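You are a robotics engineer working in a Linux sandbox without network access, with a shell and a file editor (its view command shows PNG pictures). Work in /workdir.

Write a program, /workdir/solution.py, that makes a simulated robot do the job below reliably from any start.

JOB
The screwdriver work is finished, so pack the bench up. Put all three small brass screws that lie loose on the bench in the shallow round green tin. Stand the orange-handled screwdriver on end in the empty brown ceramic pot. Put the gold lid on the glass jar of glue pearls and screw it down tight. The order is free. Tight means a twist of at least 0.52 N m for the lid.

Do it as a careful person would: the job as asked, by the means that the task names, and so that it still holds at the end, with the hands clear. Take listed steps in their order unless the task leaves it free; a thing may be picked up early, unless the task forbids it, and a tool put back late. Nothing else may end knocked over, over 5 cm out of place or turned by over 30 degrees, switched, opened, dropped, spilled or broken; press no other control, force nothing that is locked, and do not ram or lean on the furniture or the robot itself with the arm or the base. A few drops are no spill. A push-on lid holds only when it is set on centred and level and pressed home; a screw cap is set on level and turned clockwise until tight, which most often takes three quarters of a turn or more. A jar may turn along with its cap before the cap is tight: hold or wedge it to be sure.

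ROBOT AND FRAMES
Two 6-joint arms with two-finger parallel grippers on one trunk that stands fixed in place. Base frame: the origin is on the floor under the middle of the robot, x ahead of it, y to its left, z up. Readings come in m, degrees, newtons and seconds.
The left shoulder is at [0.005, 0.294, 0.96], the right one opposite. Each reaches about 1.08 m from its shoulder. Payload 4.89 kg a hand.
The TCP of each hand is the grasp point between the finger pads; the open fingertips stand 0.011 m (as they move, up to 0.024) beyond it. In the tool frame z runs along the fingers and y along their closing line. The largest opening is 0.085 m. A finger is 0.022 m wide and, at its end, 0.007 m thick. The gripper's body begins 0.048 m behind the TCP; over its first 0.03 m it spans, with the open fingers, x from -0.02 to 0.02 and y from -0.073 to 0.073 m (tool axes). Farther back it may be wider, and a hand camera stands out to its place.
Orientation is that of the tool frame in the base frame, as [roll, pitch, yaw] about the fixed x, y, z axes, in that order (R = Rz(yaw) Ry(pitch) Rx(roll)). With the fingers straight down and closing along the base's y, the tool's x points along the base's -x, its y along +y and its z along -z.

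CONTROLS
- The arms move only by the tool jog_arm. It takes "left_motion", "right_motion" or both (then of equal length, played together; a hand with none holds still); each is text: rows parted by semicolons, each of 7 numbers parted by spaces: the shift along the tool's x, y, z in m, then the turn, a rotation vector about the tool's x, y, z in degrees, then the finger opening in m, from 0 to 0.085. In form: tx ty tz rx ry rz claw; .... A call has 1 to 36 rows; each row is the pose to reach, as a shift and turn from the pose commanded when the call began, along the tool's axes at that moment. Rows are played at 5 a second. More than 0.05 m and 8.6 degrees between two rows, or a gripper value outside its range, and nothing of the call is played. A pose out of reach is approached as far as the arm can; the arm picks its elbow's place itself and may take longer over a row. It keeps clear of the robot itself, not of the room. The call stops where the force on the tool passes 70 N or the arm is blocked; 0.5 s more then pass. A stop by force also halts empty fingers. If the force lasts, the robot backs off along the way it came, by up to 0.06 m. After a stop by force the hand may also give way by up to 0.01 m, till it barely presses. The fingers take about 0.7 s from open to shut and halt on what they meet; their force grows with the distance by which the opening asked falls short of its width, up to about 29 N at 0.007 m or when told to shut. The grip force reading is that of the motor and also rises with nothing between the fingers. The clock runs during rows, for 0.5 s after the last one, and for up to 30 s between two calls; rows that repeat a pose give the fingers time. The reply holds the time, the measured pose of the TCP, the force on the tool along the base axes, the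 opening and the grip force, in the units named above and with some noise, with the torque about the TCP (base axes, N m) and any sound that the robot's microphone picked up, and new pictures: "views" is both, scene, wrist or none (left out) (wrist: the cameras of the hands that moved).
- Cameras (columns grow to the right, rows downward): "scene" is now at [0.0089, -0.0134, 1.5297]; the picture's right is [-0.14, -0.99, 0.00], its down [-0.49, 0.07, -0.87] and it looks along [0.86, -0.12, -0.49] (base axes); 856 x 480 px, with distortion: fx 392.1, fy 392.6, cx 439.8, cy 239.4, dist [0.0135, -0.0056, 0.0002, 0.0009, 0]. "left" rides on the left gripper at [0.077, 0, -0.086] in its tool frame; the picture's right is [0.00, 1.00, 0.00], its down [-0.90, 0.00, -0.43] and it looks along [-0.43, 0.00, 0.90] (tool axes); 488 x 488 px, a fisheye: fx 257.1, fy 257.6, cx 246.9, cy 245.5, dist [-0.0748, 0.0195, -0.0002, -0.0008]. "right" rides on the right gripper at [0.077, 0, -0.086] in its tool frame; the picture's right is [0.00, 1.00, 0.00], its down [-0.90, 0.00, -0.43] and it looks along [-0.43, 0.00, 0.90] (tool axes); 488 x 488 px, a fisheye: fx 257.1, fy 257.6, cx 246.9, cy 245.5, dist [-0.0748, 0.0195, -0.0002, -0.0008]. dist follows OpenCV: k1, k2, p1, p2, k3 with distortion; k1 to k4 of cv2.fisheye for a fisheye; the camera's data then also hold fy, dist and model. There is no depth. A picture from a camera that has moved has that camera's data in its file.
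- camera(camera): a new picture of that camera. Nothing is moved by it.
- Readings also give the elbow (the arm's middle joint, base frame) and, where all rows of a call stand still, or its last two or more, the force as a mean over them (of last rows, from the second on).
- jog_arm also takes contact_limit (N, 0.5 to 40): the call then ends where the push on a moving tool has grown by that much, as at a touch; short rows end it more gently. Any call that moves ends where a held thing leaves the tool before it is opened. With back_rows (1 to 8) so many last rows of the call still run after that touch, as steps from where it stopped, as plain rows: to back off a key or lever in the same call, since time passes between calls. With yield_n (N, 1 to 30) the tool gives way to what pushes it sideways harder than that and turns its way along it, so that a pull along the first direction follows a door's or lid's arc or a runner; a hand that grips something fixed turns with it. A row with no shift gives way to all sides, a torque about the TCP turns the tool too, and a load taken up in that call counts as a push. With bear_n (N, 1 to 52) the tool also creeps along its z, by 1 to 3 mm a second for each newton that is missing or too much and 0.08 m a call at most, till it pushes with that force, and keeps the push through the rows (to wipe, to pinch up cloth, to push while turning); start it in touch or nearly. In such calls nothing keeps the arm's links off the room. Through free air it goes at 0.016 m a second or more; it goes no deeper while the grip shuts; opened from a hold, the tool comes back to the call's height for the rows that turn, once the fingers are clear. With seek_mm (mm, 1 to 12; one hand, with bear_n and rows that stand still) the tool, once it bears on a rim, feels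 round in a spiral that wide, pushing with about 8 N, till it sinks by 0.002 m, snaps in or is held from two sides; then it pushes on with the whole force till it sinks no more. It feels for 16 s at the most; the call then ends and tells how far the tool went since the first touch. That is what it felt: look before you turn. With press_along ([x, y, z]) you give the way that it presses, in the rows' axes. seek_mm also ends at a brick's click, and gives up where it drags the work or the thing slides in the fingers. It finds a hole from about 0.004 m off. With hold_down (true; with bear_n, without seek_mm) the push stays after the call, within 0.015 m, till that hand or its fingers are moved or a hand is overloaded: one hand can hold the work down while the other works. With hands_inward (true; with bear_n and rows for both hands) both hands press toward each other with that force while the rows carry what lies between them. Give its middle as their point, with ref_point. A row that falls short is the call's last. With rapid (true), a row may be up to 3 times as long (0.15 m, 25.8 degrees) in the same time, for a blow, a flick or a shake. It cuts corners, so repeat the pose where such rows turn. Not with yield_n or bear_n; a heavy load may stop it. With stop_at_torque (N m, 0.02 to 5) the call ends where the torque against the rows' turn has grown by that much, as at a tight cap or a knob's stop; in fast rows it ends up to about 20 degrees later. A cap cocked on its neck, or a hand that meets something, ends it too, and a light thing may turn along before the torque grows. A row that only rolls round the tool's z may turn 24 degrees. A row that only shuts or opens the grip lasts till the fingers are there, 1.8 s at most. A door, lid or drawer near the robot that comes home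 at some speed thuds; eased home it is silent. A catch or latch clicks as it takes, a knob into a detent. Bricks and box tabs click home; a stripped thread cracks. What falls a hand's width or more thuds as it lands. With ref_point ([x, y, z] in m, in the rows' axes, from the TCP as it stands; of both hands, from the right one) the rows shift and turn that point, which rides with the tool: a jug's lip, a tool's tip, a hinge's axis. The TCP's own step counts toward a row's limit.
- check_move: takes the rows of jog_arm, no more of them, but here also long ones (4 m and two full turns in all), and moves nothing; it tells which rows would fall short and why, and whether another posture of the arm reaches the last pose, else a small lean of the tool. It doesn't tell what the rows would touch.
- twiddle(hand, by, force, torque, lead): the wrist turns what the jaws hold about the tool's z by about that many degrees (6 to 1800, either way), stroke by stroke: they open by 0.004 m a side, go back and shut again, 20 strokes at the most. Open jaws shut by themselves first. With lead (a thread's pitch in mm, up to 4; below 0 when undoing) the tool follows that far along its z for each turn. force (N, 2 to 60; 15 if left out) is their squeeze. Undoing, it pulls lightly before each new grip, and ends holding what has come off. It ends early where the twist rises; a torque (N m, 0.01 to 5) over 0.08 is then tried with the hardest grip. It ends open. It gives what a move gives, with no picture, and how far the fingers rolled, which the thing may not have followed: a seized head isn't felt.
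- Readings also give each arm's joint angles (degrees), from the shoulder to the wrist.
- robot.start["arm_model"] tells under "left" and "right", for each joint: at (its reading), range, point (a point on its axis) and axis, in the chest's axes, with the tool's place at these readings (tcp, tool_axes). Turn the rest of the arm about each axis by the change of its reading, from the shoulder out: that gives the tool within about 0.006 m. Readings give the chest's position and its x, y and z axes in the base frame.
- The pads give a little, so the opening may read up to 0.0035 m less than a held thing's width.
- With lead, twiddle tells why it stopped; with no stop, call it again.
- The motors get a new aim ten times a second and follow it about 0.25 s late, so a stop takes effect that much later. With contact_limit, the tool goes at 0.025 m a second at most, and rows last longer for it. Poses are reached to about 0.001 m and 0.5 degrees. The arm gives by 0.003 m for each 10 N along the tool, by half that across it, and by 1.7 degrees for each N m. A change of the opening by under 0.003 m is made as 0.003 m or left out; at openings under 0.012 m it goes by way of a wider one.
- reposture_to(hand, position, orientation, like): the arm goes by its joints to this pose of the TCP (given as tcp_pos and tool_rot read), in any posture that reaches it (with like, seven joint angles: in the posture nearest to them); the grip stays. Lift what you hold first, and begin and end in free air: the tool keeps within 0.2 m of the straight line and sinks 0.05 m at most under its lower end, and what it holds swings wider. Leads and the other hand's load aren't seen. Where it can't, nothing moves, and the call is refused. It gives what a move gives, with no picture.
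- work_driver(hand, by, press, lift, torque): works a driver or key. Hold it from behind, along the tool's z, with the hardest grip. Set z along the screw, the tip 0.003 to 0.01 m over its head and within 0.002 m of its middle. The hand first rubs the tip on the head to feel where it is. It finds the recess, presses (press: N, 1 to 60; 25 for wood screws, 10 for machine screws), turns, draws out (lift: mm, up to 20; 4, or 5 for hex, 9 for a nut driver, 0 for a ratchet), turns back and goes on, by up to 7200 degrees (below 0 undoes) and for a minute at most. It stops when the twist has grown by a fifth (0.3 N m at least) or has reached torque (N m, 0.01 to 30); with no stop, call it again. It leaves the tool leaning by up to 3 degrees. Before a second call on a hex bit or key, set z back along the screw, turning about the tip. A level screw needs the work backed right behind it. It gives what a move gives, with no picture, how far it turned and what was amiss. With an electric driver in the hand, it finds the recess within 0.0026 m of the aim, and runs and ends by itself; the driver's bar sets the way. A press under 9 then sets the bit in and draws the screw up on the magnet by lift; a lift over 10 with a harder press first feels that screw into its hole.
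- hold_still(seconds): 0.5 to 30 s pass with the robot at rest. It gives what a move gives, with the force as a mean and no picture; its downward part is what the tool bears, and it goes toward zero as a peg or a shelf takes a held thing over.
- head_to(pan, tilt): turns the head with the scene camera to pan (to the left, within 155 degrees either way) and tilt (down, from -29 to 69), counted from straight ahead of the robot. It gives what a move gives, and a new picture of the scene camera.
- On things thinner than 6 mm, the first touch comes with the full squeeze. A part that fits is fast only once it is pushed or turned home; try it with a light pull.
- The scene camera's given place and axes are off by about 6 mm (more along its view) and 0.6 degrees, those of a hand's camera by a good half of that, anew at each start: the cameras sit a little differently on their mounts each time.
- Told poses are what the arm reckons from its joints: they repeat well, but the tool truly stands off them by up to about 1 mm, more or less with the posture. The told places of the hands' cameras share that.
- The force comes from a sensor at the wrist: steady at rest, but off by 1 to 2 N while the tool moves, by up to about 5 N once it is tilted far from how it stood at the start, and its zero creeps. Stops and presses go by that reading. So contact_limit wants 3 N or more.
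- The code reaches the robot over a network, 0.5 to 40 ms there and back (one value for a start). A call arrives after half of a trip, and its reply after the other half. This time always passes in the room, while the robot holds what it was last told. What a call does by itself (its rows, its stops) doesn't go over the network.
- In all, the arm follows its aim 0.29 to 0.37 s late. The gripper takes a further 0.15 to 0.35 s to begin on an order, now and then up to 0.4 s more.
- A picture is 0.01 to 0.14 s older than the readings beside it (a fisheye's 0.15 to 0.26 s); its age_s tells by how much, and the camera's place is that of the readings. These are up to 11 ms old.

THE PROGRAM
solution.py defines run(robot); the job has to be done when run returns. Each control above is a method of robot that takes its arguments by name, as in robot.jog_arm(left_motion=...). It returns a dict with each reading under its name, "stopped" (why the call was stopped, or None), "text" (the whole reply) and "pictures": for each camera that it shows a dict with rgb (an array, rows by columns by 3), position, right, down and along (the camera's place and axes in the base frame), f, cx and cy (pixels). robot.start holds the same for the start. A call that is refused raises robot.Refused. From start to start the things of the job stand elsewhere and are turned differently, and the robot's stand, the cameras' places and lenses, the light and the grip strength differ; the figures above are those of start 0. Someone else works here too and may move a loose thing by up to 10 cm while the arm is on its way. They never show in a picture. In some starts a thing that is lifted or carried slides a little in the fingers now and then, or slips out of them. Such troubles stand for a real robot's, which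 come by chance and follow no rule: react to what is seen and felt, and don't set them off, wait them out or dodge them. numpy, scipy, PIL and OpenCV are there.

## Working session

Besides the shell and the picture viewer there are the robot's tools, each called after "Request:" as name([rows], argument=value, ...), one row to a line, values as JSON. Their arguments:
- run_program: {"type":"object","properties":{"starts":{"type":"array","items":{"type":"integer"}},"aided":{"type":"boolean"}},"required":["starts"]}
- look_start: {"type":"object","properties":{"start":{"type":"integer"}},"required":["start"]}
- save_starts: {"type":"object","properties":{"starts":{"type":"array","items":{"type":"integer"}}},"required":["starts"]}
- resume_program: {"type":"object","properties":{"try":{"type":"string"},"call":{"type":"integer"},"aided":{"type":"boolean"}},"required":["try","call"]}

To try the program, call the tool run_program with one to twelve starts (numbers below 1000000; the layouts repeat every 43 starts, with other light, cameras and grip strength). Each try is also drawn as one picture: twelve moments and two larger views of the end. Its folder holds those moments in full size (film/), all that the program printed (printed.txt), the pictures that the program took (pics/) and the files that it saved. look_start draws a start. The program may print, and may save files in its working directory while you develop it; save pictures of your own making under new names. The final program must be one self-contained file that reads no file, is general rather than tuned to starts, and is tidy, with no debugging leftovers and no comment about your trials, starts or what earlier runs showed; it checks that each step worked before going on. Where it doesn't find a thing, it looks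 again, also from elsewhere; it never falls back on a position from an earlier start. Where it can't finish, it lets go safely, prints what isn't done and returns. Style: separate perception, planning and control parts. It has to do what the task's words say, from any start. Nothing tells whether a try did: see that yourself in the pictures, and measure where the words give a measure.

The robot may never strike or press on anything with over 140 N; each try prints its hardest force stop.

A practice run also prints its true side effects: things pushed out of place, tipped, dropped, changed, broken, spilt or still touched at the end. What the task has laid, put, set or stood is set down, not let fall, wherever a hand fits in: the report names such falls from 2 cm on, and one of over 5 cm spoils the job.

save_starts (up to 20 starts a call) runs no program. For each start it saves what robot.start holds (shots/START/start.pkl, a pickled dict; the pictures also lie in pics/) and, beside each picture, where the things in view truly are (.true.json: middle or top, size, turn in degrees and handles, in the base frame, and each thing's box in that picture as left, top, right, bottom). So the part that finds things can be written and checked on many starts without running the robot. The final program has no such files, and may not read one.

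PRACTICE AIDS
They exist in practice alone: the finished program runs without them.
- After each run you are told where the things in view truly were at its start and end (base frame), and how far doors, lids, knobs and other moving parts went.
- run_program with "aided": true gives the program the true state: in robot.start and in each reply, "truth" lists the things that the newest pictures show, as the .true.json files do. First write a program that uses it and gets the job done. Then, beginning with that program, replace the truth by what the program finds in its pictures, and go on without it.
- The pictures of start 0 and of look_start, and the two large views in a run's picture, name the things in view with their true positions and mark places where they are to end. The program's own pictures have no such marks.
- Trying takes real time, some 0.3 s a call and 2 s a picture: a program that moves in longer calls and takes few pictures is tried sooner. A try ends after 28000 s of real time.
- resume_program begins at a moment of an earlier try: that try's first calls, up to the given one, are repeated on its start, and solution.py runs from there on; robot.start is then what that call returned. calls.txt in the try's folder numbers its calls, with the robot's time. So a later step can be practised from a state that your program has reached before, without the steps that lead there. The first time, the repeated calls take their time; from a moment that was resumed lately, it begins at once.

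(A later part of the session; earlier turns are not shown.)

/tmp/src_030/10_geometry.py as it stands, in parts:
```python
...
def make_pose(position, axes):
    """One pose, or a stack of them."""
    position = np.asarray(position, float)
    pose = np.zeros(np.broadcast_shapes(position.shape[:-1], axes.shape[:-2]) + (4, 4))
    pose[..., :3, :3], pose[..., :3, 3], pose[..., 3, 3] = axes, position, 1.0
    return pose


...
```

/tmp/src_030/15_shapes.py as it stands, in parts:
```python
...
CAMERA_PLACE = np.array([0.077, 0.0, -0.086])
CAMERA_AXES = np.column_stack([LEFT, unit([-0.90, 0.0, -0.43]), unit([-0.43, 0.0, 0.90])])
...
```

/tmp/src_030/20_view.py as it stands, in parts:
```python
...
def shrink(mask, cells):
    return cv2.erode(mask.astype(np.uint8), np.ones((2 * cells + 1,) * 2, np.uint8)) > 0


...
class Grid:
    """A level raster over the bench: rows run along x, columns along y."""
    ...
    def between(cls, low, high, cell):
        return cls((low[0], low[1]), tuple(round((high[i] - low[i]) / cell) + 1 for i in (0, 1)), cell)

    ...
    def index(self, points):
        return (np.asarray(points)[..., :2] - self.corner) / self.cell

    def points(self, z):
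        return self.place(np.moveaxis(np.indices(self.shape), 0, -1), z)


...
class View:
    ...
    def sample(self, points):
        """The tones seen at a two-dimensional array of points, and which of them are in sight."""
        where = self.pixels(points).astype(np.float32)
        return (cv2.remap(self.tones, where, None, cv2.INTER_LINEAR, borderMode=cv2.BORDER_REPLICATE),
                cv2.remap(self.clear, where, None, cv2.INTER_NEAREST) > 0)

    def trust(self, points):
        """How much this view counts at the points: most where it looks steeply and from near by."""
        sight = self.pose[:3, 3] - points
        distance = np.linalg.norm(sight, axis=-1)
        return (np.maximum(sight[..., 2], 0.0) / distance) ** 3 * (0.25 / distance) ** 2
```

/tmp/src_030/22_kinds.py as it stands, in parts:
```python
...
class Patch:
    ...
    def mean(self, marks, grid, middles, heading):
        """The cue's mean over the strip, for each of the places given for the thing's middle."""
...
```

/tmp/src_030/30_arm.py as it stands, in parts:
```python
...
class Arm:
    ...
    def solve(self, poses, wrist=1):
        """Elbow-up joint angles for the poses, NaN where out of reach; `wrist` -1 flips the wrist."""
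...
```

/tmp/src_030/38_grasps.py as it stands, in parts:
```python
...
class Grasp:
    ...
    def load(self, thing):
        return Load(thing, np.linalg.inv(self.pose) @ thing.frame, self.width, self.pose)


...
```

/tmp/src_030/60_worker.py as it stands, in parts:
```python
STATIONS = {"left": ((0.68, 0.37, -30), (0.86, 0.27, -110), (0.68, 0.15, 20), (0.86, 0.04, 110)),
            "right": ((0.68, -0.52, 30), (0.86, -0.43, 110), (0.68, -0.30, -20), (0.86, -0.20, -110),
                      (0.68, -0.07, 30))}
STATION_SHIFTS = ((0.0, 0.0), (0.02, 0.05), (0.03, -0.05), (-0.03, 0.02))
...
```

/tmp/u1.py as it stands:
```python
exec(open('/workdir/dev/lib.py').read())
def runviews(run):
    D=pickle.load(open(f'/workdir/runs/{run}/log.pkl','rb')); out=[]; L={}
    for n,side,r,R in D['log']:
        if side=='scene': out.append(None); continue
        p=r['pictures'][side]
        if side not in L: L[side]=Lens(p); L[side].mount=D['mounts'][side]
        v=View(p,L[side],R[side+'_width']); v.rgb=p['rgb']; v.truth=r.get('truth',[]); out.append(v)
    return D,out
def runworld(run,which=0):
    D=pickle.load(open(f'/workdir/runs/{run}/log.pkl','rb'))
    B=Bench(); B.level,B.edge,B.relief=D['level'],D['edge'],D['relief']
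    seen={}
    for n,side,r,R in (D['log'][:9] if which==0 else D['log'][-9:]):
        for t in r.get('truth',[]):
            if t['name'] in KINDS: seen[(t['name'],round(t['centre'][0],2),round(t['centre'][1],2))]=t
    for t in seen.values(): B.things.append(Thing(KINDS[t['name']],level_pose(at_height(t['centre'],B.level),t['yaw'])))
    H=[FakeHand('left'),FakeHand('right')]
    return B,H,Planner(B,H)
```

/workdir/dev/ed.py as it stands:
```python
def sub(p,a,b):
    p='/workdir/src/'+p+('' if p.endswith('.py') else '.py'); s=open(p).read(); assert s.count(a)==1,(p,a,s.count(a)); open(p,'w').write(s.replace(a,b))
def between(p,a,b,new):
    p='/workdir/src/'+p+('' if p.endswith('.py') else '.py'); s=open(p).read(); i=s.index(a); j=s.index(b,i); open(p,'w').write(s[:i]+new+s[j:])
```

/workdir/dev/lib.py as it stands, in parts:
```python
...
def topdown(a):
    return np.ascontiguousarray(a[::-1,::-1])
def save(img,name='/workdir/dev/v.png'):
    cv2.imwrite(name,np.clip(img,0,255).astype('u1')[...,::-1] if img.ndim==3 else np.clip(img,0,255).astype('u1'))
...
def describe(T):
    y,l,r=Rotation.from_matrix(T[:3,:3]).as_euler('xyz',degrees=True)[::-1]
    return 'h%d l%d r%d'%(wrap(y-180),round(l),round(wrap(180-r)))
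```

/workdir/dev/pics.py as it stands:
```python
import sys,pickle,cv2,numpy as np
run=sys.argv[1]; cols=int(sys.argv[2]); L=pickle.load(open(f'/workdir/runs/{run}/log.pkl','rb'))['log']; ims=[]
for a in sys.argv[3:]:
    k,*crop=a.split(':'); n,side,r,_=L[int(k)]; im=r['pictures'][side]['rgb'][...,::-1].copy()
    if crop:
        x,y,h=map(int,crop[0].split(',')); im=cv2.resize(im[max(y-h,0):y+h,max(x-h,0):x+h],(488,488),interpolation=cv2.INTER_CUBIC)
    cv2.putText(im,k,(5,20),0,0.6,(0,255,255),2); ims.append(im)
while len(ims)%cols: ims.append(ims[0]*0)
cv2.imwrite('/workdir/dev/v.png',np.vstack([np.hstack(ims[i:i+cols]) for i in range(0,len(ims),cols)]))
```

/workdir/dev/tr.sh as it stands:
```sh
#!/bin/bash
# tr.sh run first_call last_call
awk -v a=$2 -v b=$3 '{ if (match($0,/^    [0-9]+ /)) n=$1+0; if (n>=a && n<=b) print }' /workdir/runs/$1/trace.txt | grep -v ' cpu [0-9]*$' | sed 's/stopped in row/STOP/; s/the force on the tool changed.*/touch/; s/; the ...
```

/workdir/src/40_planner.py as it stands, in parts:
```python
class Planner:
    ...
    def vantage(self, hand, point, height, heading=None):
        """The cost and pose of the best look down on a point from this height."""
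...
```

```bash
cd /workdir && python3 dev/brief.py 030 | cut -c1-420; cat /tmp/w2.py; python3 /tmp/w2.py 030
```

```text
== 030_start26
  tin0/0; LOAD screw pic 11  [ 4.  1. -2.] tilt 1; tin1/135; 
  !! call 52 pic 14: the screw does not show where it was expected {'screw': [([0.821, -0.174, 0.94], 9), ([0.84, -0.132, 0.94], 0), ([0.871, -0.341, 0.944], 9)], 'tin': [([0.887, -0.349, 0.945], 0)], 'screwdriver': [([0.804, 0.123, 0.95], 0)], 'pot': [([0.865, -0.053, 0.977], 0)], 'jar': [([0.894, 0.347, 0.989], 0)]}
   
  !! call 54 pic 15: the screw does not show where it was expected {'screw': [([0.821, -0.174, 0.94], 9), ([0.84, -0.132, 0.94], 0), ([0.871, -0.341, 0.944], 9)], 'tin': [([0.887, -0.349, 0.945], 0)], 'screwdriver': [([0.804, 0.123, 0.95], 0)], 'pot': [([0.865, -0.053, 0.977], 0)], 'jar': [([0.894, 0.347, 0.989], 0)]}
   tin1/125; LOAD screw pic 27  [-3. -0. -2.] tilt 4; tin2/264; screw h28 l8 r0 c2.0; tin3/430; move jar; seat1287; seat1207; twist 0.72; move jar; 
  !! call 220 pic 38: the jar slipped in the fingers
   
  !! call 240 pic 47: the jar was not found
   
  !! call 262 pic 57: no hand can take the screwdriver where it belongs
   driver h85 l-14 r-21 c4.6; driver h83 l-19 r-21 c3.8; driver h-14 l0 r0 c4.8; driver h-13 l0 r0 c4.5; screwdriver p59 fit0.82 e7; b344; b0; c339; grip 26
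== 030_start45
  tin0/0; tin1/122; LOAD screw pic 14  [-3.  1. -1.] tilt 7; tin2/238; screw h98 l-8 r-5 c2.0; screw h93 l0 r-5 c1.8; LOAD screw pic 17  [-3.  1. -2.] tilt 3; tin3/379; move jar; seat1279; seat1203; twist 0.72; move jar; 
  !! call 187 pic 25: the jar slipped in the fingers
   b347; b0; c368; grip 30
== 030_start47
  tin0/0; tin1/119; LOAD screw pic 14  [-3. -1. -2.] tilt 2; tin2/252; screw h133 l-8 r-5 c2.3; screw h135 l-8 r-5 c2.1; tin3/438; move jar; seat1208; twist 0.78; move jar; b340; b0; c415; grip 26
== 030_start49
  tin0/0; tin1/128; tin2/292; screw h-9 l-8 r0 c2.0; screw h-18 l-8 r0 c1.7; tin3/454; seat1271; seat1214; twist 0.73; b349; b0; c364; grip 26
== 030_start52
  tin0/0; tin1/124; 
  !! call 54 pic 15: the pot has been moved
   tin1/124; screw h50 l8 r0 c2.2; screw h67 l0 r0 c2.0; screw h68 l0 r0 c2.0; 
  !! call 95 pic 27: the screw slipped in the fingers
   tin1/126; LOAD screw pic 39  [ 3.  0. -2.] tilt 6; tin2/272; screw h143 l0 r0 c1.7; tin3/429; seat1283; seat1213; twist 0.76; b317; b0; c417; grip 34
== 030_start55
  tin0/0; tin1/128; LOAD screw pic 14  [-2. -0. -3.] tilt 2; tin2/266; screw h2 l0 r0 c2.3; screw h2 l0 r0 c2.0; tin3/458; move jar; seat1276; seat1192; twist 0.76; move jar; b344; b0; c375; grip 26
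== 030_start57
  
  !! call 23 pic 9: the pot has been moved
   tin0/0; tin1/141; tin2/280; screw h-22 l-8 r0 c1.9; screw h-22 l-8 r0 c1.8; tin3/446; seat1207; twist 0.78; driver h-6 l-15 r10 c2.1; driver h-6 l-15 r10 c1.7; b374; b0; c296; grip 44
== 030_start60
  tin0/0; tin1/121; LOAD screw pic 14  [-3.  0. -0.] tilt 16; tin2/259; screw h-19 l32 r0 c3.6; screw h-11 l32 r-5 c3.8; tin3/428; seat1300; seat1216; twist 0.74; driver h-64 l-20 r11 c1.7; b349; b0; c377; grip 26
== 030_start63
  tin0/0; tin1/122; tin2/260; tin3/422; seat1285; seat1286; seat1202; twist 0.73; b298; b0; c411; grip 38
== 030_start69
  tin0/0; tin1/138; tin2/291; screw h-145 l0 r0 c1.8; tin3/460; move jar; LOAD lid pic 22  [ 3. -1.  0.] tilt 0; seat1291; seat1211; twist 0.72; move jar; 
  !! call 186 pic 26: no hand can take the screwdriver where it belongs
   driver h-90 l-20 r0 c1.6; driver h83 l-19 r-21 c3.5; driver h85 l-14 r-21 c4.2; driver h-85 l-25 r11 c1.7; driver h87 l-15 r-10 c2.1; driver h-14 l0 r0 c4.7; driver h-13 l0 r0 c4.5; b332; b0; c465; grip 32
== 030_start71
  tin0/0; LOAD screw pic 11  [-3.  1. -0.] tilt 6; tin1/112; tin2/262; screw h-152 l-40 r0 c6.7; screw h-152 l-40 r0 c6.6; screw h-129 l-48 r0 c7.4; screw h-131 l-48 r0 c6.7; screw h174 l-40 r-5 c10.3; screw h176 l-40 r-5 c8.4; LOAD screw pic 20  [-3.  8. -6.] tilt 37; tin3/381; seat1205; twist 0.74; b309; b0; c376; grip 30
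== 030_start72
  tin0/0; LOAD screw pic 11  [-0.  1. -3.] tilt 18; tin1/112; LOAD screw pic 14  [ 2. -2. -3.] tilt 16; tin2/250; screw h178 l0 r0 c1.8; screw h178 l0 r0 c1.7; tin3/436; seat1278; seat1194; twist 0.76; driver h-80 l-23 r22 c3.9; driver h-85 l-23 r22 c3.4; b338; b0; c380; grip 33
import pickle,sys
L=pickle.load(open(f'/workdir/runs/{sys.argv[1]}/log.pkl','rb'))['log']; seen=[]
for k,(n,side,r,R) in enumerate(L):
    for t in r.get('truth',[]):
        if 'capstan' in t['name']:
            c=t['centre']
            if not any(max(abs(a-b) for a,b in zip(c,p))<0.004 for p in seen): seen.append(c); print('  pic',k,'call',n,c,'yaw',t['yaw'],'tilt',t['tilt'])Traceback (most recent call last):
  File "/tmp/w2.py", line 2, in <module>
    L=pickle.load(open(f'/workdir/runs/{sys.argv[1]}/log.pkl','rb'))['log']; seen=[]
                  ~~~~^^^^^^^^^^^^^^^^^^^^^^^^^^^^^^^^^^^^^^^^^^^^^
FileNotFoundError: [Errno 2] No such file or directory: '/workdir/runs/030/log.pkl'
```

```bash
cd /workdir && dev/tr.sh 030_start26 208 222 200; grep -A8 "^find_things" runs/030_start26/trace.txt | tail -22 | cut -c1-120;  dev/tr.sh 030_start45 178 188 200; python3 dev/pics.py 030_start26 3 39 40 41 42 43 47
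```

```text
    208 542s l jog 23  (0.4172 0.6157 0.3199 h0 l0 r0) w0.0703 [0.0, -0.3, 0.2] g0 Tz 0.0 
    209 547s r jog 21  (0.5399 -0.4521 0.3529 h160 l-80 r0) w0.0851 [1.9, 0.1, 4.7] g0 Tz -0.09 
    210 551s r rep 1 hpol (0.4165 -0.6163 0.3193 h0 l0 r0) w0.0851 [0.6, -1.1, 0.1] g0 Tz -0.01 
  -> left (0.7520 0.0345 0.0843 h-80 l0 r0) o0.085 cost 1.1
    211 558s l jog 23  (0.7506 0.0338 0.1437 h-80 l0 r0) w0.0851 [0.1, -0.4, 0.3] g0 Tz -0.02 
    212 camera left pic 38
  -> jar (0.7502 0.0348 h0) fit 0.58 err (-1 2) z0.054 yaw+82 tilt0
  -> left (0.7502 0.0348 0.0843 h-80 l0 r0) o0.085 cost 0.8
    213 560s l jog 4  (0.7505 0.0348 0.1453 h-80 l0 r0) w0.0851 [0.1, -0.5, -0.3] g0 Tz -0.01 
    214 565s l jog 22 c (0.7503 0.0351 0.0837 h-80 l0 r0) w0.0851 [-0.2, -0.5, 0.2] g0 Tz 0.0 
    215 567s l jog 3  (0.7503 0.0351 0.0838 h-80 l0 r0) w0.0676 [-0.1, -0.6, 0.1] g25 Tz 0.0 
    216 568s l jog 4  (0.7505 0.0351 0.1022 h-80 l0 r0) w0.0673 [1.4, -0.2, 1.3] g3 Tz -0.01 
    217 574s l jog 23  (0.8940 0.3469 0.1057 h-80 l1 r0) w0.0574 [-1.7, -4.2, 8.8] g21 Tz 0.04 
    218 575s l jog 27 c (0.8945 0.3473 0.1057 h-80 l0 r0) w0.0574 [-0.9, -1.2, 0.5] g22 Tz 0.0 STOP 2 (left hand): touch
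    219 576s l jog 3  (0.8951 0.3474 0.1053 h-80 l0 r0) w0.0847 [-0.2, -0.7, 0.0] g0 Tz -0.01 
    220 579s l jog 9  (0.8929 0.3480 0.1642 h-80 l0 r0) w0.0847 [0.2, -0.3, -0.4] g0 Tz -0.03 
!! place the jar slipped in the fingers 
!! seal_jar the jar slipped in the fingers 
    221 582s l jog 11  (0.7794 0.2805 0.1844 h-30 l0 r0) w0.0847 [0.3, -0.3, 0.1] g0 Tz -0.01 
    222 camera left pic 39
     screw (0.8210 -0.1745 h161) fit 0.90 err (0 -0) z0.005 yaw+0 tilt9
     screw (0.8415 -0.1320 h27) fit 0.86 err (1 0) z0.005 yaw+1 tilt0
--
find_things cpu 92
  -> level 0.9343 edge 0.682
     tin (0.8840 -0.3461 h0) fit 0.80 err (1 -0) z0.010 yaw+10 tilt0
     pot (0.8652 -0.0531 h0) fit 1.00 err (0 -0) z0.042 yaw+121 tilt0
     screwdriver (0.8035 0.1230 h-13) fit 0.58 err (-1 0) z0.015 yaw-0 tilt0
     screw (0.8825 0.3170 h-12) fit 0.27 err (13 648) z0.007 yaw+1 tilt98
seal_jar cpu 117
!! seal_jar the jar was not found 
survey cpu 117
--
find_things cpu 121
  -> level 0.9343 edge 0.684
     tin (0.8839 -0.3459 h0) fit 0.80 err (1 0) z0.010 yaw+10 tilt0
     pot (0.8659 -0.0527 h0) fit 0.75 err (1 0) z0.042 yaw+121 tilt0
     jar (0.8957 0.3449 h0) fit 0.80 err (1 2) z0.054 yaw+89 tilt0
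     screwdriver (0.8035 0.1230 h-13) fit 0.58 err (-1 0) z0.015 yaw-1 tilt0
     screw (0.9515 0.3850 h65) fit 0.52 err (82 716) z0.007 yaw+80 tilt98
     screw (0.9685 -0.6000 h-75) fit 0.33 err (70 -248) z0.009 yaw+148 tilt45
     screw (0.9320 0.4410 h-1) fit 0.21 err (63 772) z0.007 yaw+12 tilt98
    178 448s l jog 21  (0.7755 0.1213 0.1459 h-20 l6 r0) w0.0851 [0.3, 0.4, 0.7] g0 Tz -0.01 
    179 camera left pic 25
  -> jar (0.7809 0.1206 h0) fit 0.58 err (1 1) z0.054 yaw+94 tilt0
  -> left (0.7809 0.1206 0.0846 h-20 l6 r0) o0.085 cost 0.6
    180 450s l jog 4  (0.7749 0.1232 0.1444 h-20 l6 r0) w0.0851 [0.7, 0.4, -0.1] g0 Tz 0.01 
    181 455s l jog 22 c (0.7812 0.1208 0.0847 h-20 l6 r0) w0.0851 [0.0, 0.2, 0.2] g0 Tz 0.01 
    182 457s l jog 3  (0.7812 0.1203 0.0847 h-20 l6 r0) w0.0657 [0.5, 0.0, 0.0] g30 Tz 0.04 
    183 459s l jog 4  (0.7813 0.1204 0.1016 h-20 l6 r0) w0.0657 [0.5, 0.1, -2.1] g30 Tz -0.01 
    184 461s l jog 8  (0.8622 0.1010 0.1025 h-20 l6 r0) w0.0581 [-0.3, 0.4, 2.5] g29 Tz 0.02 STOP 8 (left hand): the held thing left the tool
    185 462s l jog 27 c (0.8622 0.1010 0.1025 h-20 l6 r0) w0.0581 [-0.2, 0.3, 1.1] g29 Tz 0.02 STOP 3 (left hand): touch
    186 464s l jog 3  (0.8622 0.1010 0.1025 h-20 l6 r0) w0.0825 [-0.4, 0.3, 0.5] g0 Tz 0.02 
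    187 467s l jog 9  (0.8562 0.1032 0.1618 h-20 l6 r0) w0.0825 [0.2, 0.0, -0.6] g0 Tz 0.0 
!! place the jar slipped in the fingers 
!! seal_jar the jar slipped in the fingers 
    188 470s l jog 12  (0.7665 0.3814 0.1836 h-30 l0 r0) w0.0851 [-0.2, 0.5, 0.6] g0 Tz 0.0 
```

View /workdir/dev/v.png

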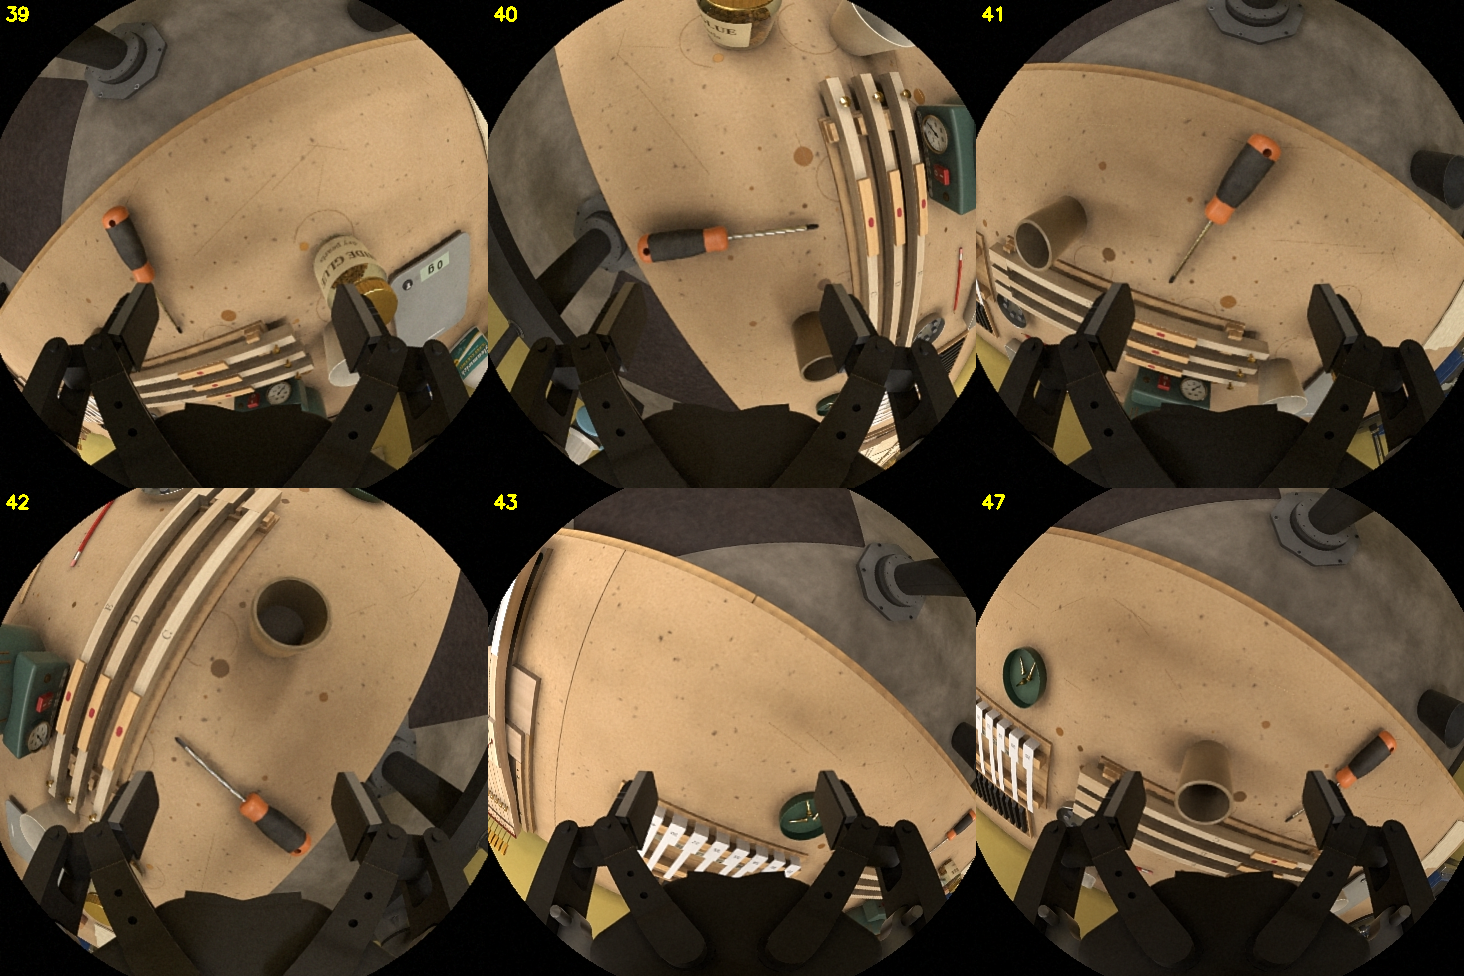

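```bash
cd /workdir && cat > /tmp/c1.py <<'E'
exec(open('/tmp/u1.py').read())
D,V=runviews('030_start26'); v0=V[0]
B,H,P=runworld('030_start26')
def cover(ST,shift,height=0.27):
    views=[]
    for h in H:
        for x,y,hd in ST[h.side]:
            c,pose=P.vantage(h,np.array([x+shift[0],y+shift[1],0.]),height,hd)
            if c<np.inf:
                v=copy.copy(v0); v.told=pose@make_pose(CAMERA_PLACE,CAMERA_AXES); views.append(v)
    G=Grid.between((0.56,-0.68),(1.0,0.52),0.004); out=[]
    for z in (0.0,0.1):
        pts=G.points(B.level+z); out.append(sum(v.trust(pts)*shrink(v.sample(pts)[1],8 if z else 3) for v in views))
    return out,G
NEW={"left": ((0.68, 0.37, -30), (0.88, 0.42, -110), (0.86, 0.22, -110), (0.68, 0.15, 20), (0.86, 0.04, 110)),"right":STATIONS['right']}
rows=[]
for ST in (STATIONS,NEW):
  for sh in STATION_SHIFTS[:3]:
    o,G=cover(ST,sh); ims=[]
    for a in o:
        im=cv2.applyColorMap(np.clip(np.sqrt(a)*180,0,255).astype('u1'),cv2.COLORMAP_JET)[...,::-1].copy()
        for x in (0.6,0.7,0.8,0.9):
            for y in np.arange(-0.6,0.51,0.1):
                i=G.index([x,y]); cv2.circle(im,(int(i[1]),int(i[0])),1,(0,0,0) if abs(y)>0.01 else (255,255,255),-1)
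        ims.append(np.pad(topdown(im),((2,2),(2,2),(0,0))))
    rows.append(np.hstack(ims))
save(cv2.resize(np.vstack(rows),None,fx=1.6,fy=1.4))
E
OMP_NUM_THREADS=1 python3 /tmp/c1.py
```

```text
(no output)
```

View /workdir/dev/v.png

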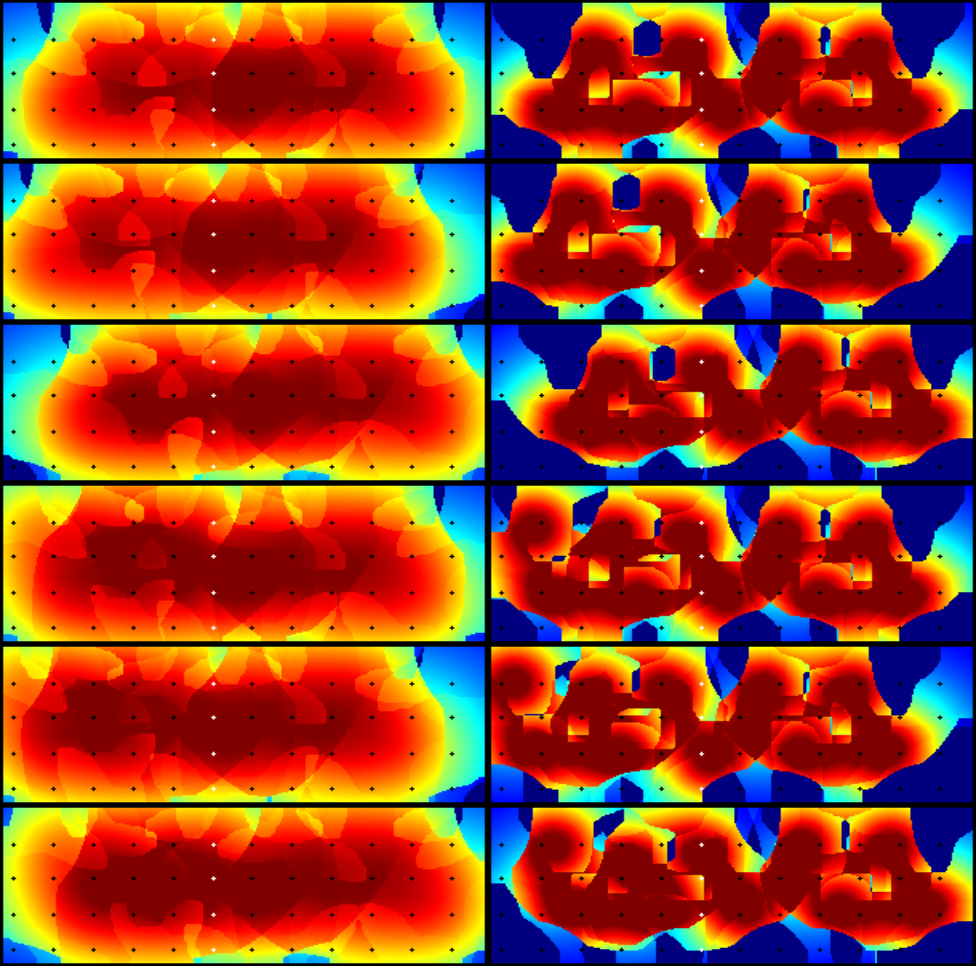

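```bash
cd /workdir && cat > /tmp/c2.py <<'E'
exec(open('/tmp/c1.py').read().split('NEW=')[0])
rows=[]
for OV,hh in (({"left":((0.72,0.28,0),),"right":((0.72,-0.12,0),)},0.44),({"left":((0.74,0.28,0),),"right":((0.74,-0.1,0),)},0.5)):
  for sh in STATION_SHIFTS[:3]:
    o,G=cover(STATIONS,sh); o2,G=cover(OV,sh,hh); ims=[]
    for h in H:
        c,p=P.vantage(h,np.array([*OV[h.side][0][:2],0.]),hh,0); print(round(c,2),p[:3,3].round(2),describe(p),h.arm.solve(p).round())
    for a in (o2[1],o[1]+o2[1]):
        im=cv2.applyColorMap(np.clip(np.sqrt(a)*180,0,255).astype('u1'),cv2.COLORMAP_JET)[...,::-1].copy()
        for x in (0.6,0.7,0.8,0.9):
            for y in np.arange(-0.6,0.51,0.1):
                i=G.index([x,y]); cv2.circle(im,(int(i[1]),int(i[0])),1,(0,0,0) if abs(y)>0.01 else (255,255,255),-1)
        ims.append(np.pad(topdown(im),((2,2),(2,2),(0,0))))
    rows.append(np.hstack(ims))
save(cv2.resize(np.vstack(rows),None,fx=1.6,fy=1.4))
E
OMP_NUM_THREADS=1 python3 /tmp/c2.py
```

```text
2.0 [0.72 0.3  1.29] h0 l0 r0 [-1. 32. 25. 58. 90. -1.]
3.01 [ 0.69 -0.17  1.29] h0 l0 r0 [10. 34. 23. 56. 90. 10.]
2.0 [0.72 0.3  1.29] h0 l0 r0 [-1. 32. 25. 58. 90. -1.]
3.01 [ 0.69 -0.17  1.29] h0 l0 r0 [10. 34. 23. 56. 90. 10.]
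2.0 [0.72 0.3  1.29] h0 l0 r0 [-1. 32. 25. 58. 90. -1.]
3.01 [ 0.69 -0.17  1.29] h0 l0 r0 [10. 34. 23. 56. 90. 10.]
4.02 [0.66 0.31 1.35] h0 l0 r0 [-3. 27. 22. 50. 90. -3.]
5.57 [ 0.63 -0.2   1.35] h-10 l0 r0 [ 9. 29. 19. 49. 90. 19.]
4.02 [0.66 0.31 1.35] h0 l0 r0 [-3. 27. 22. 50. 90. -3.]
5.57 [ 0.63 -0.2   1.35] h-10 l0 r0 [ 9. 29. 19. 49. 90. 19.]
4.02 [0.66 0.31 1.35] h0 l0 r0 [-3. 27. 22. 50. 90. -3.]
5.57 [ 0.63 -0.2   1.35] h-10 l0 r0 [ 9. 29. 19. 49. 90. 19.]
```

View /workdir/dev/v.png

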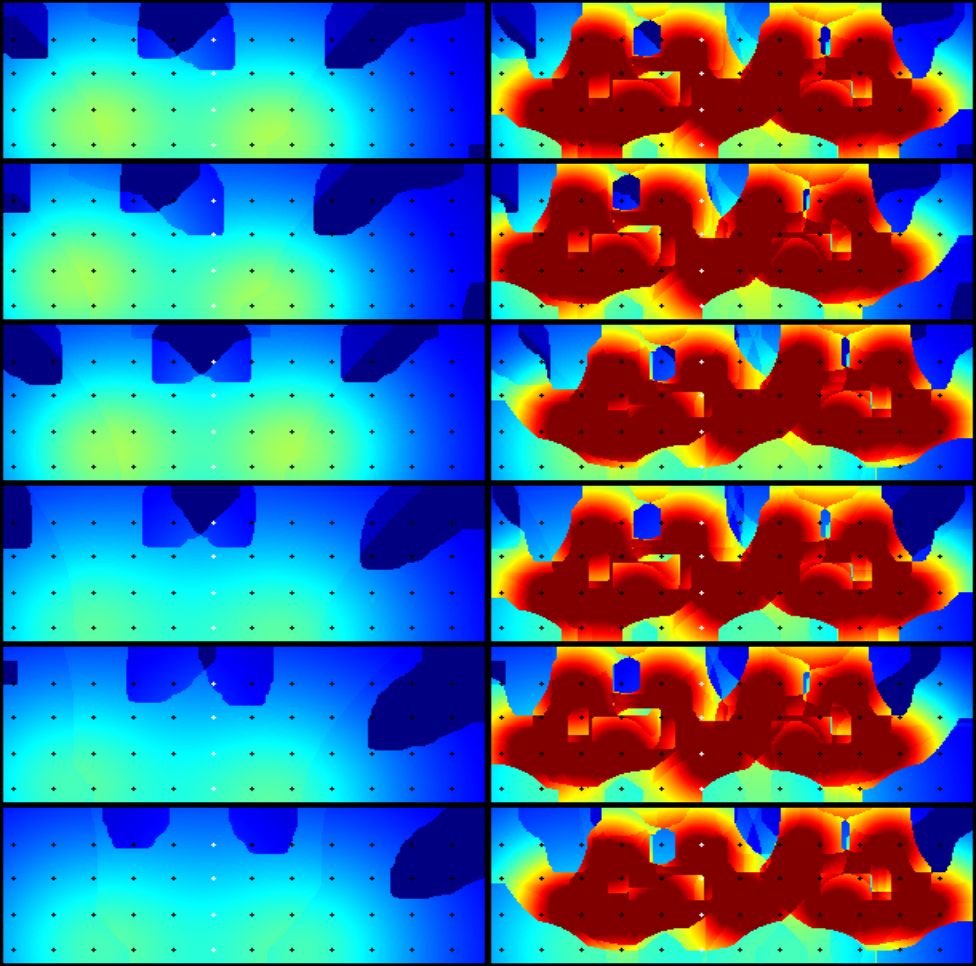

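```bash
cd /workdir && cat > /tmp/c3.py <<'E'
exec(open('/tmp/u1.py').read())
D,V=runviews('030_start26'); v0=V[0]
B,H,P=runworld('030_start26')
G=Grid.between((0.56,-0.68),(1.0,0.52),0.008); pts=G.points(B.level+0.1)
region=(pts[...,0]>0.605)&(pts[...,0]<0.935)&(pts[...,1]>-0.36)&(pts[...,1]<0.42)
def one(h,x,y,hd,sh):
    c,pose=P.vantage(h,np.array([x+sh[0],y+sh[1],0.]),0.27,hd)
    if c==np.inf: return np.zeros(G.shape),c
    v=copy.copy(v0); v.told=pose@make_pose(CAMERA_PLACE,CAMERA_AXES)
    return v.trust(pts)*shrink(v.sample(pts)[1],3),c
base=np.array([sum(one(h,*s,sh)[0] for h in H for s in STATIONS[h.side]) for sh in STATION_SHIFTS])
def bad(c): return (np.maximum(0.4-c,0)[:,region]/0.4).mean(axis=1)
print(bad(base))
cands={}
for h,ys in ((H[0],(0.05,0.15,0.25,0.35,0.42)),(H[1],(-0.25,-0.15,-0.05))):
  for x,hds in ((0.6,(-60,0,60)),(0.86,(-110,-70,70,110))):
    for y in ys:
      for hd in hds:
        c,cost=one(h,x,y,hd,(0,0))
        if cost<3: cands[(h.side,x,y,hd)]=(c,cost,h)
cur=base.copy()
for k in range(4):
    key=min(cands,key=lambda k:bad(cur+cands[k][0]).sum())
    cur=cur+np.array([one(cands[key][2],*key[1:],sh)[0] for sh in STATION_SHIFTS]); print(key,cands[key][1],bad(cur).round(3))
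E
OMP_NUM_THREADS=1 timeout 550 python3 /tmp/c3.py
```

```text
[0.08357546 0.05730805 0.12729194 0.09443741]
('left', 0.86, 0.35, -70) 0.9311330260509726 [0.04  0.043 0.088 0.056]
('right', 0.86, -0.05, -70) 1.9124908727266947 [0.018 0.035 0.062 0.002]
('right', 0.6, -0.15, 0) 0.0 [0.012 0.013 0.038 0.002]
('left', 0.6, 0.25, 0) 0.0 [0.009 0.009 0.014 0.002]
```

```bash
cd /workdir && cat > /tmp/c4.py <<'E'
exec(open('/tmp/c3.py').read().split('base=np')[0])
def bad(c): return (np.maximum(0.4-c,0)[:,region]/0.4).mean(axis=1)
for ST in ({"left":((0.6,0.25,0),(0.7,0.39,-30),(0.86,0.35,-70),(0.86,0.2,-110),(0.68,0.12,20),(0.86,0.06,110)),
  "right":((0.68,-0.52,30),(0.86,-0.43,110),(0.68,-0.32,-20),(0.86,-0.22,-110),(0.86,-0.07,-70),(0.62,-0.12,10))},
  {"left":((0.6,0.25,0),(0.68,0.37,-30),(0.86,0.35,-70),(0.86,0.2,-110),(0.68,0.15,20),(0.86,0.04,110)),
  "right":((0.68,-0.52,30),(0.86,-0.43,110),(0.68,-0.30,-20),(0.86,-0.22,-110),(0.86,-0.06,-70),(0.68,-0.04,30),(0.6,-0.15,0))},):
    c=np.array([sum(one(h,*s,sh)[0] for h in H for s in ST[h.side]) for sh in STATION_SHIFTS]); print(bad(c).round(3),[(a[region]<0.1).mean().round(3) for a in c])
E
OMP_NUM_THREADS=1 timeout 550 python3 /tmp/c4.py; dev/tr.sh 030_start71 52 100 150 | head -70
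```

```text
[0.003 0.007 0.011 0.006] [np.float64(0.003), np.float64(0.004), np.float64(0.003), np.float64(0.007)]
[0.006 0.004 0.009 0.003] [np.float64(0.005), np.float64(0.002), np.float64(0.003), np.float64(0.003)]
    52 157s r jog 21  (0.7503 -0.3374 0.0683 h-20 l0 r0) w0.0105 [0.1, 0.0, 0.1] g30 Tz -0.01 
    53 camera right pic 14
  LOAD screw pic 14 true-expected in tool mm [-1. -0. -1.] tilt 3
  -> tin (0.6974 -0.3181 h0) fit 0.90 err (-1 1) z0.010 yaw-150 tilt0
    54 159s r jog 6  (0.7033 -0.3200 0.0682 h-20 l0 r0) w0.0105 [1.0, 0.0, 0.3] g30 Tz 0.0 
    55 162s r jog 21 c (0.7033 -0.3198 0.0282 h-20 l0 r0) w0.0105 [0.7, -0.6, 1.4] g30 Tz 0.01 STOP 13 (right hand): touch
    56 164s r jog 3  (0.7033 -0.3198 0.0281 h-20 l0 r0) w0.0217 [0.4, -0.4, 0.7] g0 Tz 0.0 
    57 166s r jog 9  (0.7028 -0.3197 0.0878 h-20 l0 r0) w0.0220 [0.7, -0.4, -0.7] g0 Tz -0.02 
    58 170s r jog 9  (0.7647 -0.3577 0.1144 h-30 l0 r0) w0.0851 [0.3, -0.7, 0.1] g0 Tz -0.01 
    59 camera right pic 15
  -> tin (0.6976 -0.3188 h0) fit 0.86 err (-0 0) z0.010 yaw-150 tilt0
  TIN count 2 area 262 pic 15
    60 176s r jog 25  (0.9596 -0.0685 0.0908 h-150 l-24 r0) w0.0851 [1.0, 0.1, 0.9] g0 Tz 0.04 
    61 camera right pic 16
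  -> screw (1.0285 -0.0385 h70) fit 0.96 err (-1 2) z0.005 yaw-0 tilt0
  -> right (1.0278 -0.0319 0.0226 h-152 l-40 r0) o0.052 cost 6.7
    62 184s r jog 6  (0.9943 -0.0499 0.0690 h-152 l-40 r0) w0.0525 [1.1, 0.6, 0.1] g0 Tz 0.06 
    63 camera right pic 17
  -> screw (1.0285 -0.0385 h70) fit 0.95 err (-1 2) z0.005 yaw-0 tilt0
  -> right (1.0278 -0.0319 0.0226 h-152 l-40 r0) o0.052 cost 6.6
    64 191s r jog 4  (0.9938 -0.0501 0.0683 h-152 l-40 r0) w0.0525 [0.8, 1.2, 1.3] g0 Tz -0.01 
    65 194s r jog 23 c (1.0158 -0.0382 0.0377 h-152 l-40 r0) w0.0525 [0.7, 1.2, 1.0] g0 Tz -0.01 STOP 11 (right hand): touch
    66 195s r jog 3  (1.0158 -0.0382 0.0377 h-152 l-40 r0) w0.0525 [0.3, 0.5, 1.0] g0 Tz 0.02 
    67 197s r jog 5  (0.9825 -0.0558 0.0838 h-152 l-40 r0) w0.0525 [1.3, 1.2, 0.6] g0 Tz -0.01 
  -> right (1.0256 -0.0371 0.0240 h-129 l-48 r0) o0.028 cost 7.4
    68 204s r jog 7  (0.9965 -0.0719 0.0642 h-130 l-48 r0) w0.0283 [0.4, 0.6, 0.9] g0 Tz 0.04 
    69 camera right pic 18
  -> screw (1.0290 -0.0380 h69) fit 0.95 err (-1 2) z0.005 yaw-2 tilt0
  -> right (1.0262 -0.0366 0.0240 h-131 l-48 r0) o0.028 cost 6.7
    70 210s r jog 4  (0.9973 -0.0699 0.0641 h-130 l-48 r0) w0.0283 [0.7, -0.7, 0.9] g0 Tz 0.16 
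    71 212s r jog 23 c (1.0134 -0.0517 0.0421 h-130 l-48 r0) w0.0283 [0.3, -0.1, 2.1] g0 Tz 0.08 STOP 10 (right hand): touch
    72 214s r jog 3  (1.0134 -0.0517 0.0421 h-130 l-48 r0) w0.0283 [0.4, 0.0, 1.7] g0 Tz 0.07 
    73 215s r jog 5  (0.9843 -0.0856 0.0822 h-130 l-48 r0) w0.0283 [1.0, 0.8, 0.5] g0 Tz 0.07 
  -> right (1.0235 -0.0391 0.0259 h174 l-40 r-5) o0.040 cost 10.3
    74 226s r jog 25  (0.9841 -0.0612 0.0918 h30 l40 r-2) w0.0403 [0.7, 0.4, 0.4] g0 Tz 0.05 
    75 231s r jog 24  (0.9849 -0.0414 0.0719 h174 l-40 r-5) w0.0403 [0.1, 1.2, 0.4] g0 Tz -0.04 
    76 camera right pic 19
  -> screw (1.0280 -0.0380 h70) fit 0.96 err (-2 2) z0.005 yaw-0 tilt0
  -> right (1.0233 -0.0392 0.0252 h176 l-40 r-5) o0.048 cost 8.4
    77 239s r jog 4  (0.9846 -0.0416 0.0708 h176 l-40 r-5) w0.0483 [0.3, 1.3, 0.4] g0 Tz -0.05 
    78 244s r jog 23 c (1.0249 -0.0387 0.0250 h176 l-40 r-5) w0.0483 [0.5, 1.1, 2.2] g1 Tz -0.02 STOP 23 (right hand): touch
    79 245s r jog 2  (1.0249 -0.0387 0.0250 h176 l-40 r-5) w0.0483 [1.0, 1.2, 3.3] g0 Tz -0.02 
    80 247s r jog 3  (1.0246 -0.0394 0.0253 h176 l-40 r-5) w0.0427 [0.4, -0.4, 4.0] g1 Tz -0.08 
    81 248s r jog 3  (1.0244 -0.0393 0.0257 h176 l-40 r-5) w0.0360 [0.7, 0.2, 4.5] g1 Tz -0.13 
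    82 250s r jog 3  (1.0240 -0.0392 0.0259 h176 l-40 r-5) w0.0304 [-0.3, -0.7, 4.6] g1 Tz -0.07 
    83 252s r jog 3  (1.0244 -0.0390 0.0260 h176 l-40 r-5) w0.0241 [-0.8, -1.6, 5.8] g1 Tz -0.07 
    84 253s r jog 3  (1.0242 -0.0396 0.0260 h176 l-40 r-5) w0.0185 [0.9, -0.8, 5.5] g1 Tz -0.06 
    85 255s r jog 3  (1.0241 -0.0397 0.0258 h176 l-40 r-5) w0.0105 [1.7, -0.6, 5.6] g30 Tz -0.1 
    86 256s r jog 4  (1.0243 -0.0388 0.0408 h176 l-40 r-5) w0.0105 [0.4, 1.6, -0.6] g30 Tz -0.08 
    87 263s r jog 24  (0.8287 -0.2000 0.1192 h90 l-8 r0) w0.0105 [0.8, 0.3, 0.2] g30 Tz -0.01 
    88 268s r jog 23  (0.7373 -0.3282 0.0697 h5 l-40 r-5) w0.0105 [-0.5, -1.7, -0.5] g30 Tz -0.17 
    89 camera right pic 20
  LOAD screw pic 20 true-expected in tool mm [-3.  8. -6.] tilt 37
  -> tin (0.6992 -0.3188 h0) fit 0.88 err (1 0) z0.010 yaw-150 tilt0
    90 270s r jog 5  (0.7006 -0.3317 0.0702 h5 l-40 r-5) w0.0105 [0.3, -2.3, -1.1] g30 Tz -0.24 
    91 272s r jog 21 c (0.7002 -0.3315 0.0368 h5 l-40 r-5) w0.0105 [-1.1, -0.8, -0.2] g30 Tz -0.1 STOP 10 (right hand): touch
    92 274s r jog 3  (0.7002 -0.3315 0.0368 h5 l-40 r-5) w0.0220 [-0.9, -0.9, -0.3] g0 Tz -0.1 
    93 277s r jog 9  (0.7375 -0.3231 0.0832 h5 l-40 r-5) w0.0220 [-0.9, -0.8, -0.5] g0 Tz -0.1 
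    94 281s r jog 9  (0.7751 -0.3058 0.1141 h10 l0 r0) w0.0851 [-0.4, -0.3, -0.3] g0 Tz 0.0 
    95 camera right pic 21
  -> tin (0.6974 -0.3183 h0) fit 0.87 err (-1 1) z0.010 yaw-150 tilt0
  TIN count 3 area 381 pic 21
    96 286s r jog 15  (0.7043 0.0721 0.1718 h80 l0 r0) w0.0851 [0.1, -0.7, 0.0] g0 Tz 0.0 
    97 camera right pic 22
  -> jar (0.6899 -0.0044 h0) fit 0.98 err (-1 1) z0.054 yaw-108 tilt0
    98 292s r jog 25  (0.4185 -0.6170 0.3197 h0 l0 r0) w0.0851 [0.5, 0.4, -0.2] g0 Tz 0.02 
  -> left (0.6867 -0.0006 0.0510 h130 l-80 r0) t0/90 cost 0.0
  -> left (0.7694 0.2494 0.0216 h-80 l0 r0) o0.080 cost 0.2
    99 298s l jog 21  (0.7696 0.2498 0.0818 h-80 l0 r0) w0.0805 [0.5, 0.5, 1.3] g0 Tz 0.01 
    100 camera left pic 23
```

```bash
cd /workdir && cat > /tmp/e3.py <<'E'
exec(open('/workdir/dev/ed.py').read())
between('60_worker','STATIONS = {','STATION_SHIFTS','''STATIONS = {"left": ((0.70, 0.39, -30), (0.86, 0.35, -70), (0.86, 0.20, -110), (0.60, 0.25, 0), (0.68, 0.12, 20),
                     (0.86, 0.06, 110)),
            "right": ((0.68, -0.52, 30), (0.86, -0.43, 110), (0.68, -0.32, -20), (0.86, -0.22, -110),
                      (0.86, -0.07, -70), (0.62, -0.12, 10))}
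''')
E
python3 /tmp/e3.py; python3 - <<'E'
import pickle,glob
T={}
for i in range(30):
    try:
        d=pickle.load(open(f'/workdir/dev/data/{i}.pkl','rb'))
        T[i]=[tuple(round(x,3) for x in t['centre'][:2]) for t in d['truth'] if t['name']=='green tin'][0]
    except Exception as e: pass
print(T)
E
cat dev/drop.py | head -40
```

```text
{0: (0.701, -0.42), 1: (0.685, -0.308), 2: (0.736, -0.439), 3: (0.888, -0.298), 4: (0.855, -0.369), 5: (0.771, -0.483), 7: (0.898, -0.501), 8: (0.744, -0.464), 10: (0.764, -0.442), 11: (0.792, -0.357), 12: (0.742, -0.395), 14: (0.754, -0.39), 15: (0.771, -0.422), 16: (0.828, -0.293), 17: (0.859, -0.402), 18: (0.872, -0.534), 20: (0.756, -0.123), 21: (0.808, -0.366), 22: (0.777, -0.402), 23: (0.802, -0.416), 25: (0.802, -0.201), 27: (0.725, -0.33), 28: (0.698, -0.319), 29: (0.765, -0.389)}

# ---- experiment: where do things end when they are let go from a height?
def _sync(job):
    job.worker.park()
    job.worker.hands[0].rig.call('camera', camera='scene')
    if 'lid' not in _TRUTH and job.lid_now:
        h = job.worker.hands[0]; h.opening = OPEN
        job.worker.go(h, job.planner.vantage(h, np.array([0.72, job.lid_now, 0]), 0.3)[1]); h.look()
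def _true(kind, near):
    c = _TRUTH.get(kind.name)
    return min(c, key=lambda t: apart(t['centre'], near)) if c else None
def _trial(job, thing, tilt, gap, moving):
    kind_is_lid = thing.kind is LID
    W, B, P = job.worker, job.bench, job.planner
    goals = bench_goals([thing.place], [thing.heading])
    hand, grasp = P.transfer(thing, goals)
    hand.opening = float(grasp.opening)
    W.go(hand, backed(grasp.pose, HOVER)); W._close_on(hand, thing, grasp)
    hand.load = Load(thing, np.linalg.inv(hand.pose) @ thing.frame, hand.width, hand.pose)
    hand.move(backed(hand.pose, 0.028), 0.008)
    places = Grid.between((B.edge + 0.13, -0.3), (B.edge + 0.17, 0.2), 0.02).points(B.level).reshape(-1, 3)
    free = np.minimum(B.clearance(places + 0.01 * UP, (thing, *B.all_of(SCREW))), P._clutter_distance(places + 0.01 * UP))
    places, free = places[np.argsort(-free)[:25]], np.sort(free)[::-1][:25]
    poses, costs = [], []
    for place, f in zip(places, free):
        for h in np.arange(0, 360, 15.):
            frame = make_pose(place, turn(UP, h) @ turn(LEFT, -tilt))
            b = thing.kind.balls(); low = (transform(frame, b[:, :3])[:, 2] - b[:, 3]).min()
            poses.append(shifted(frame, (B.level + gap - low) * UP) @ np.linalg.inv(hand.load.local))
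            costs.append(-20 * min(f, 0.11) + (abs(math.cos(math.radians(h))) if tilt < 80 and thing.kind is DRIVER else 0))
    poses = np.array(poses); v = 0.04 * moving * LEFT
    costs = np.array(costs) + P.strain(hand, [shifted(poses, -v), poses, shifted(poses, v)], 0.045, load=hand.load) + P._travel(hand, poses)
    pose = poses[np.argmin(costs)]
    W.go(hand, shifted(pose, -v))
    k = thing.kind; mid = transform(pose @ hand.load.local, [[0, 0, k.axis_height if isinstance(k, Long) else k.height / 2]])[0]
    hd = heading_of((pose @ hand.load.local)[:3, 0]) if tilt < 80 else 0
    opening = hand.load.release_opening + 0.004; hand.load = None
    local = np.linalg.inv(hand.pose) @ np.array([shifted(pose, s * v) for s in (-.5, 0, .5, 1, 1, 1, 1, 1)])
    rows = np.column_stack([local[:, :3, 3], Rotation.from_matrix(local[:, :3, :3]).as_rotvec(degrees=True), np.full(len(local), opening)])
    hand.opening = opening
```

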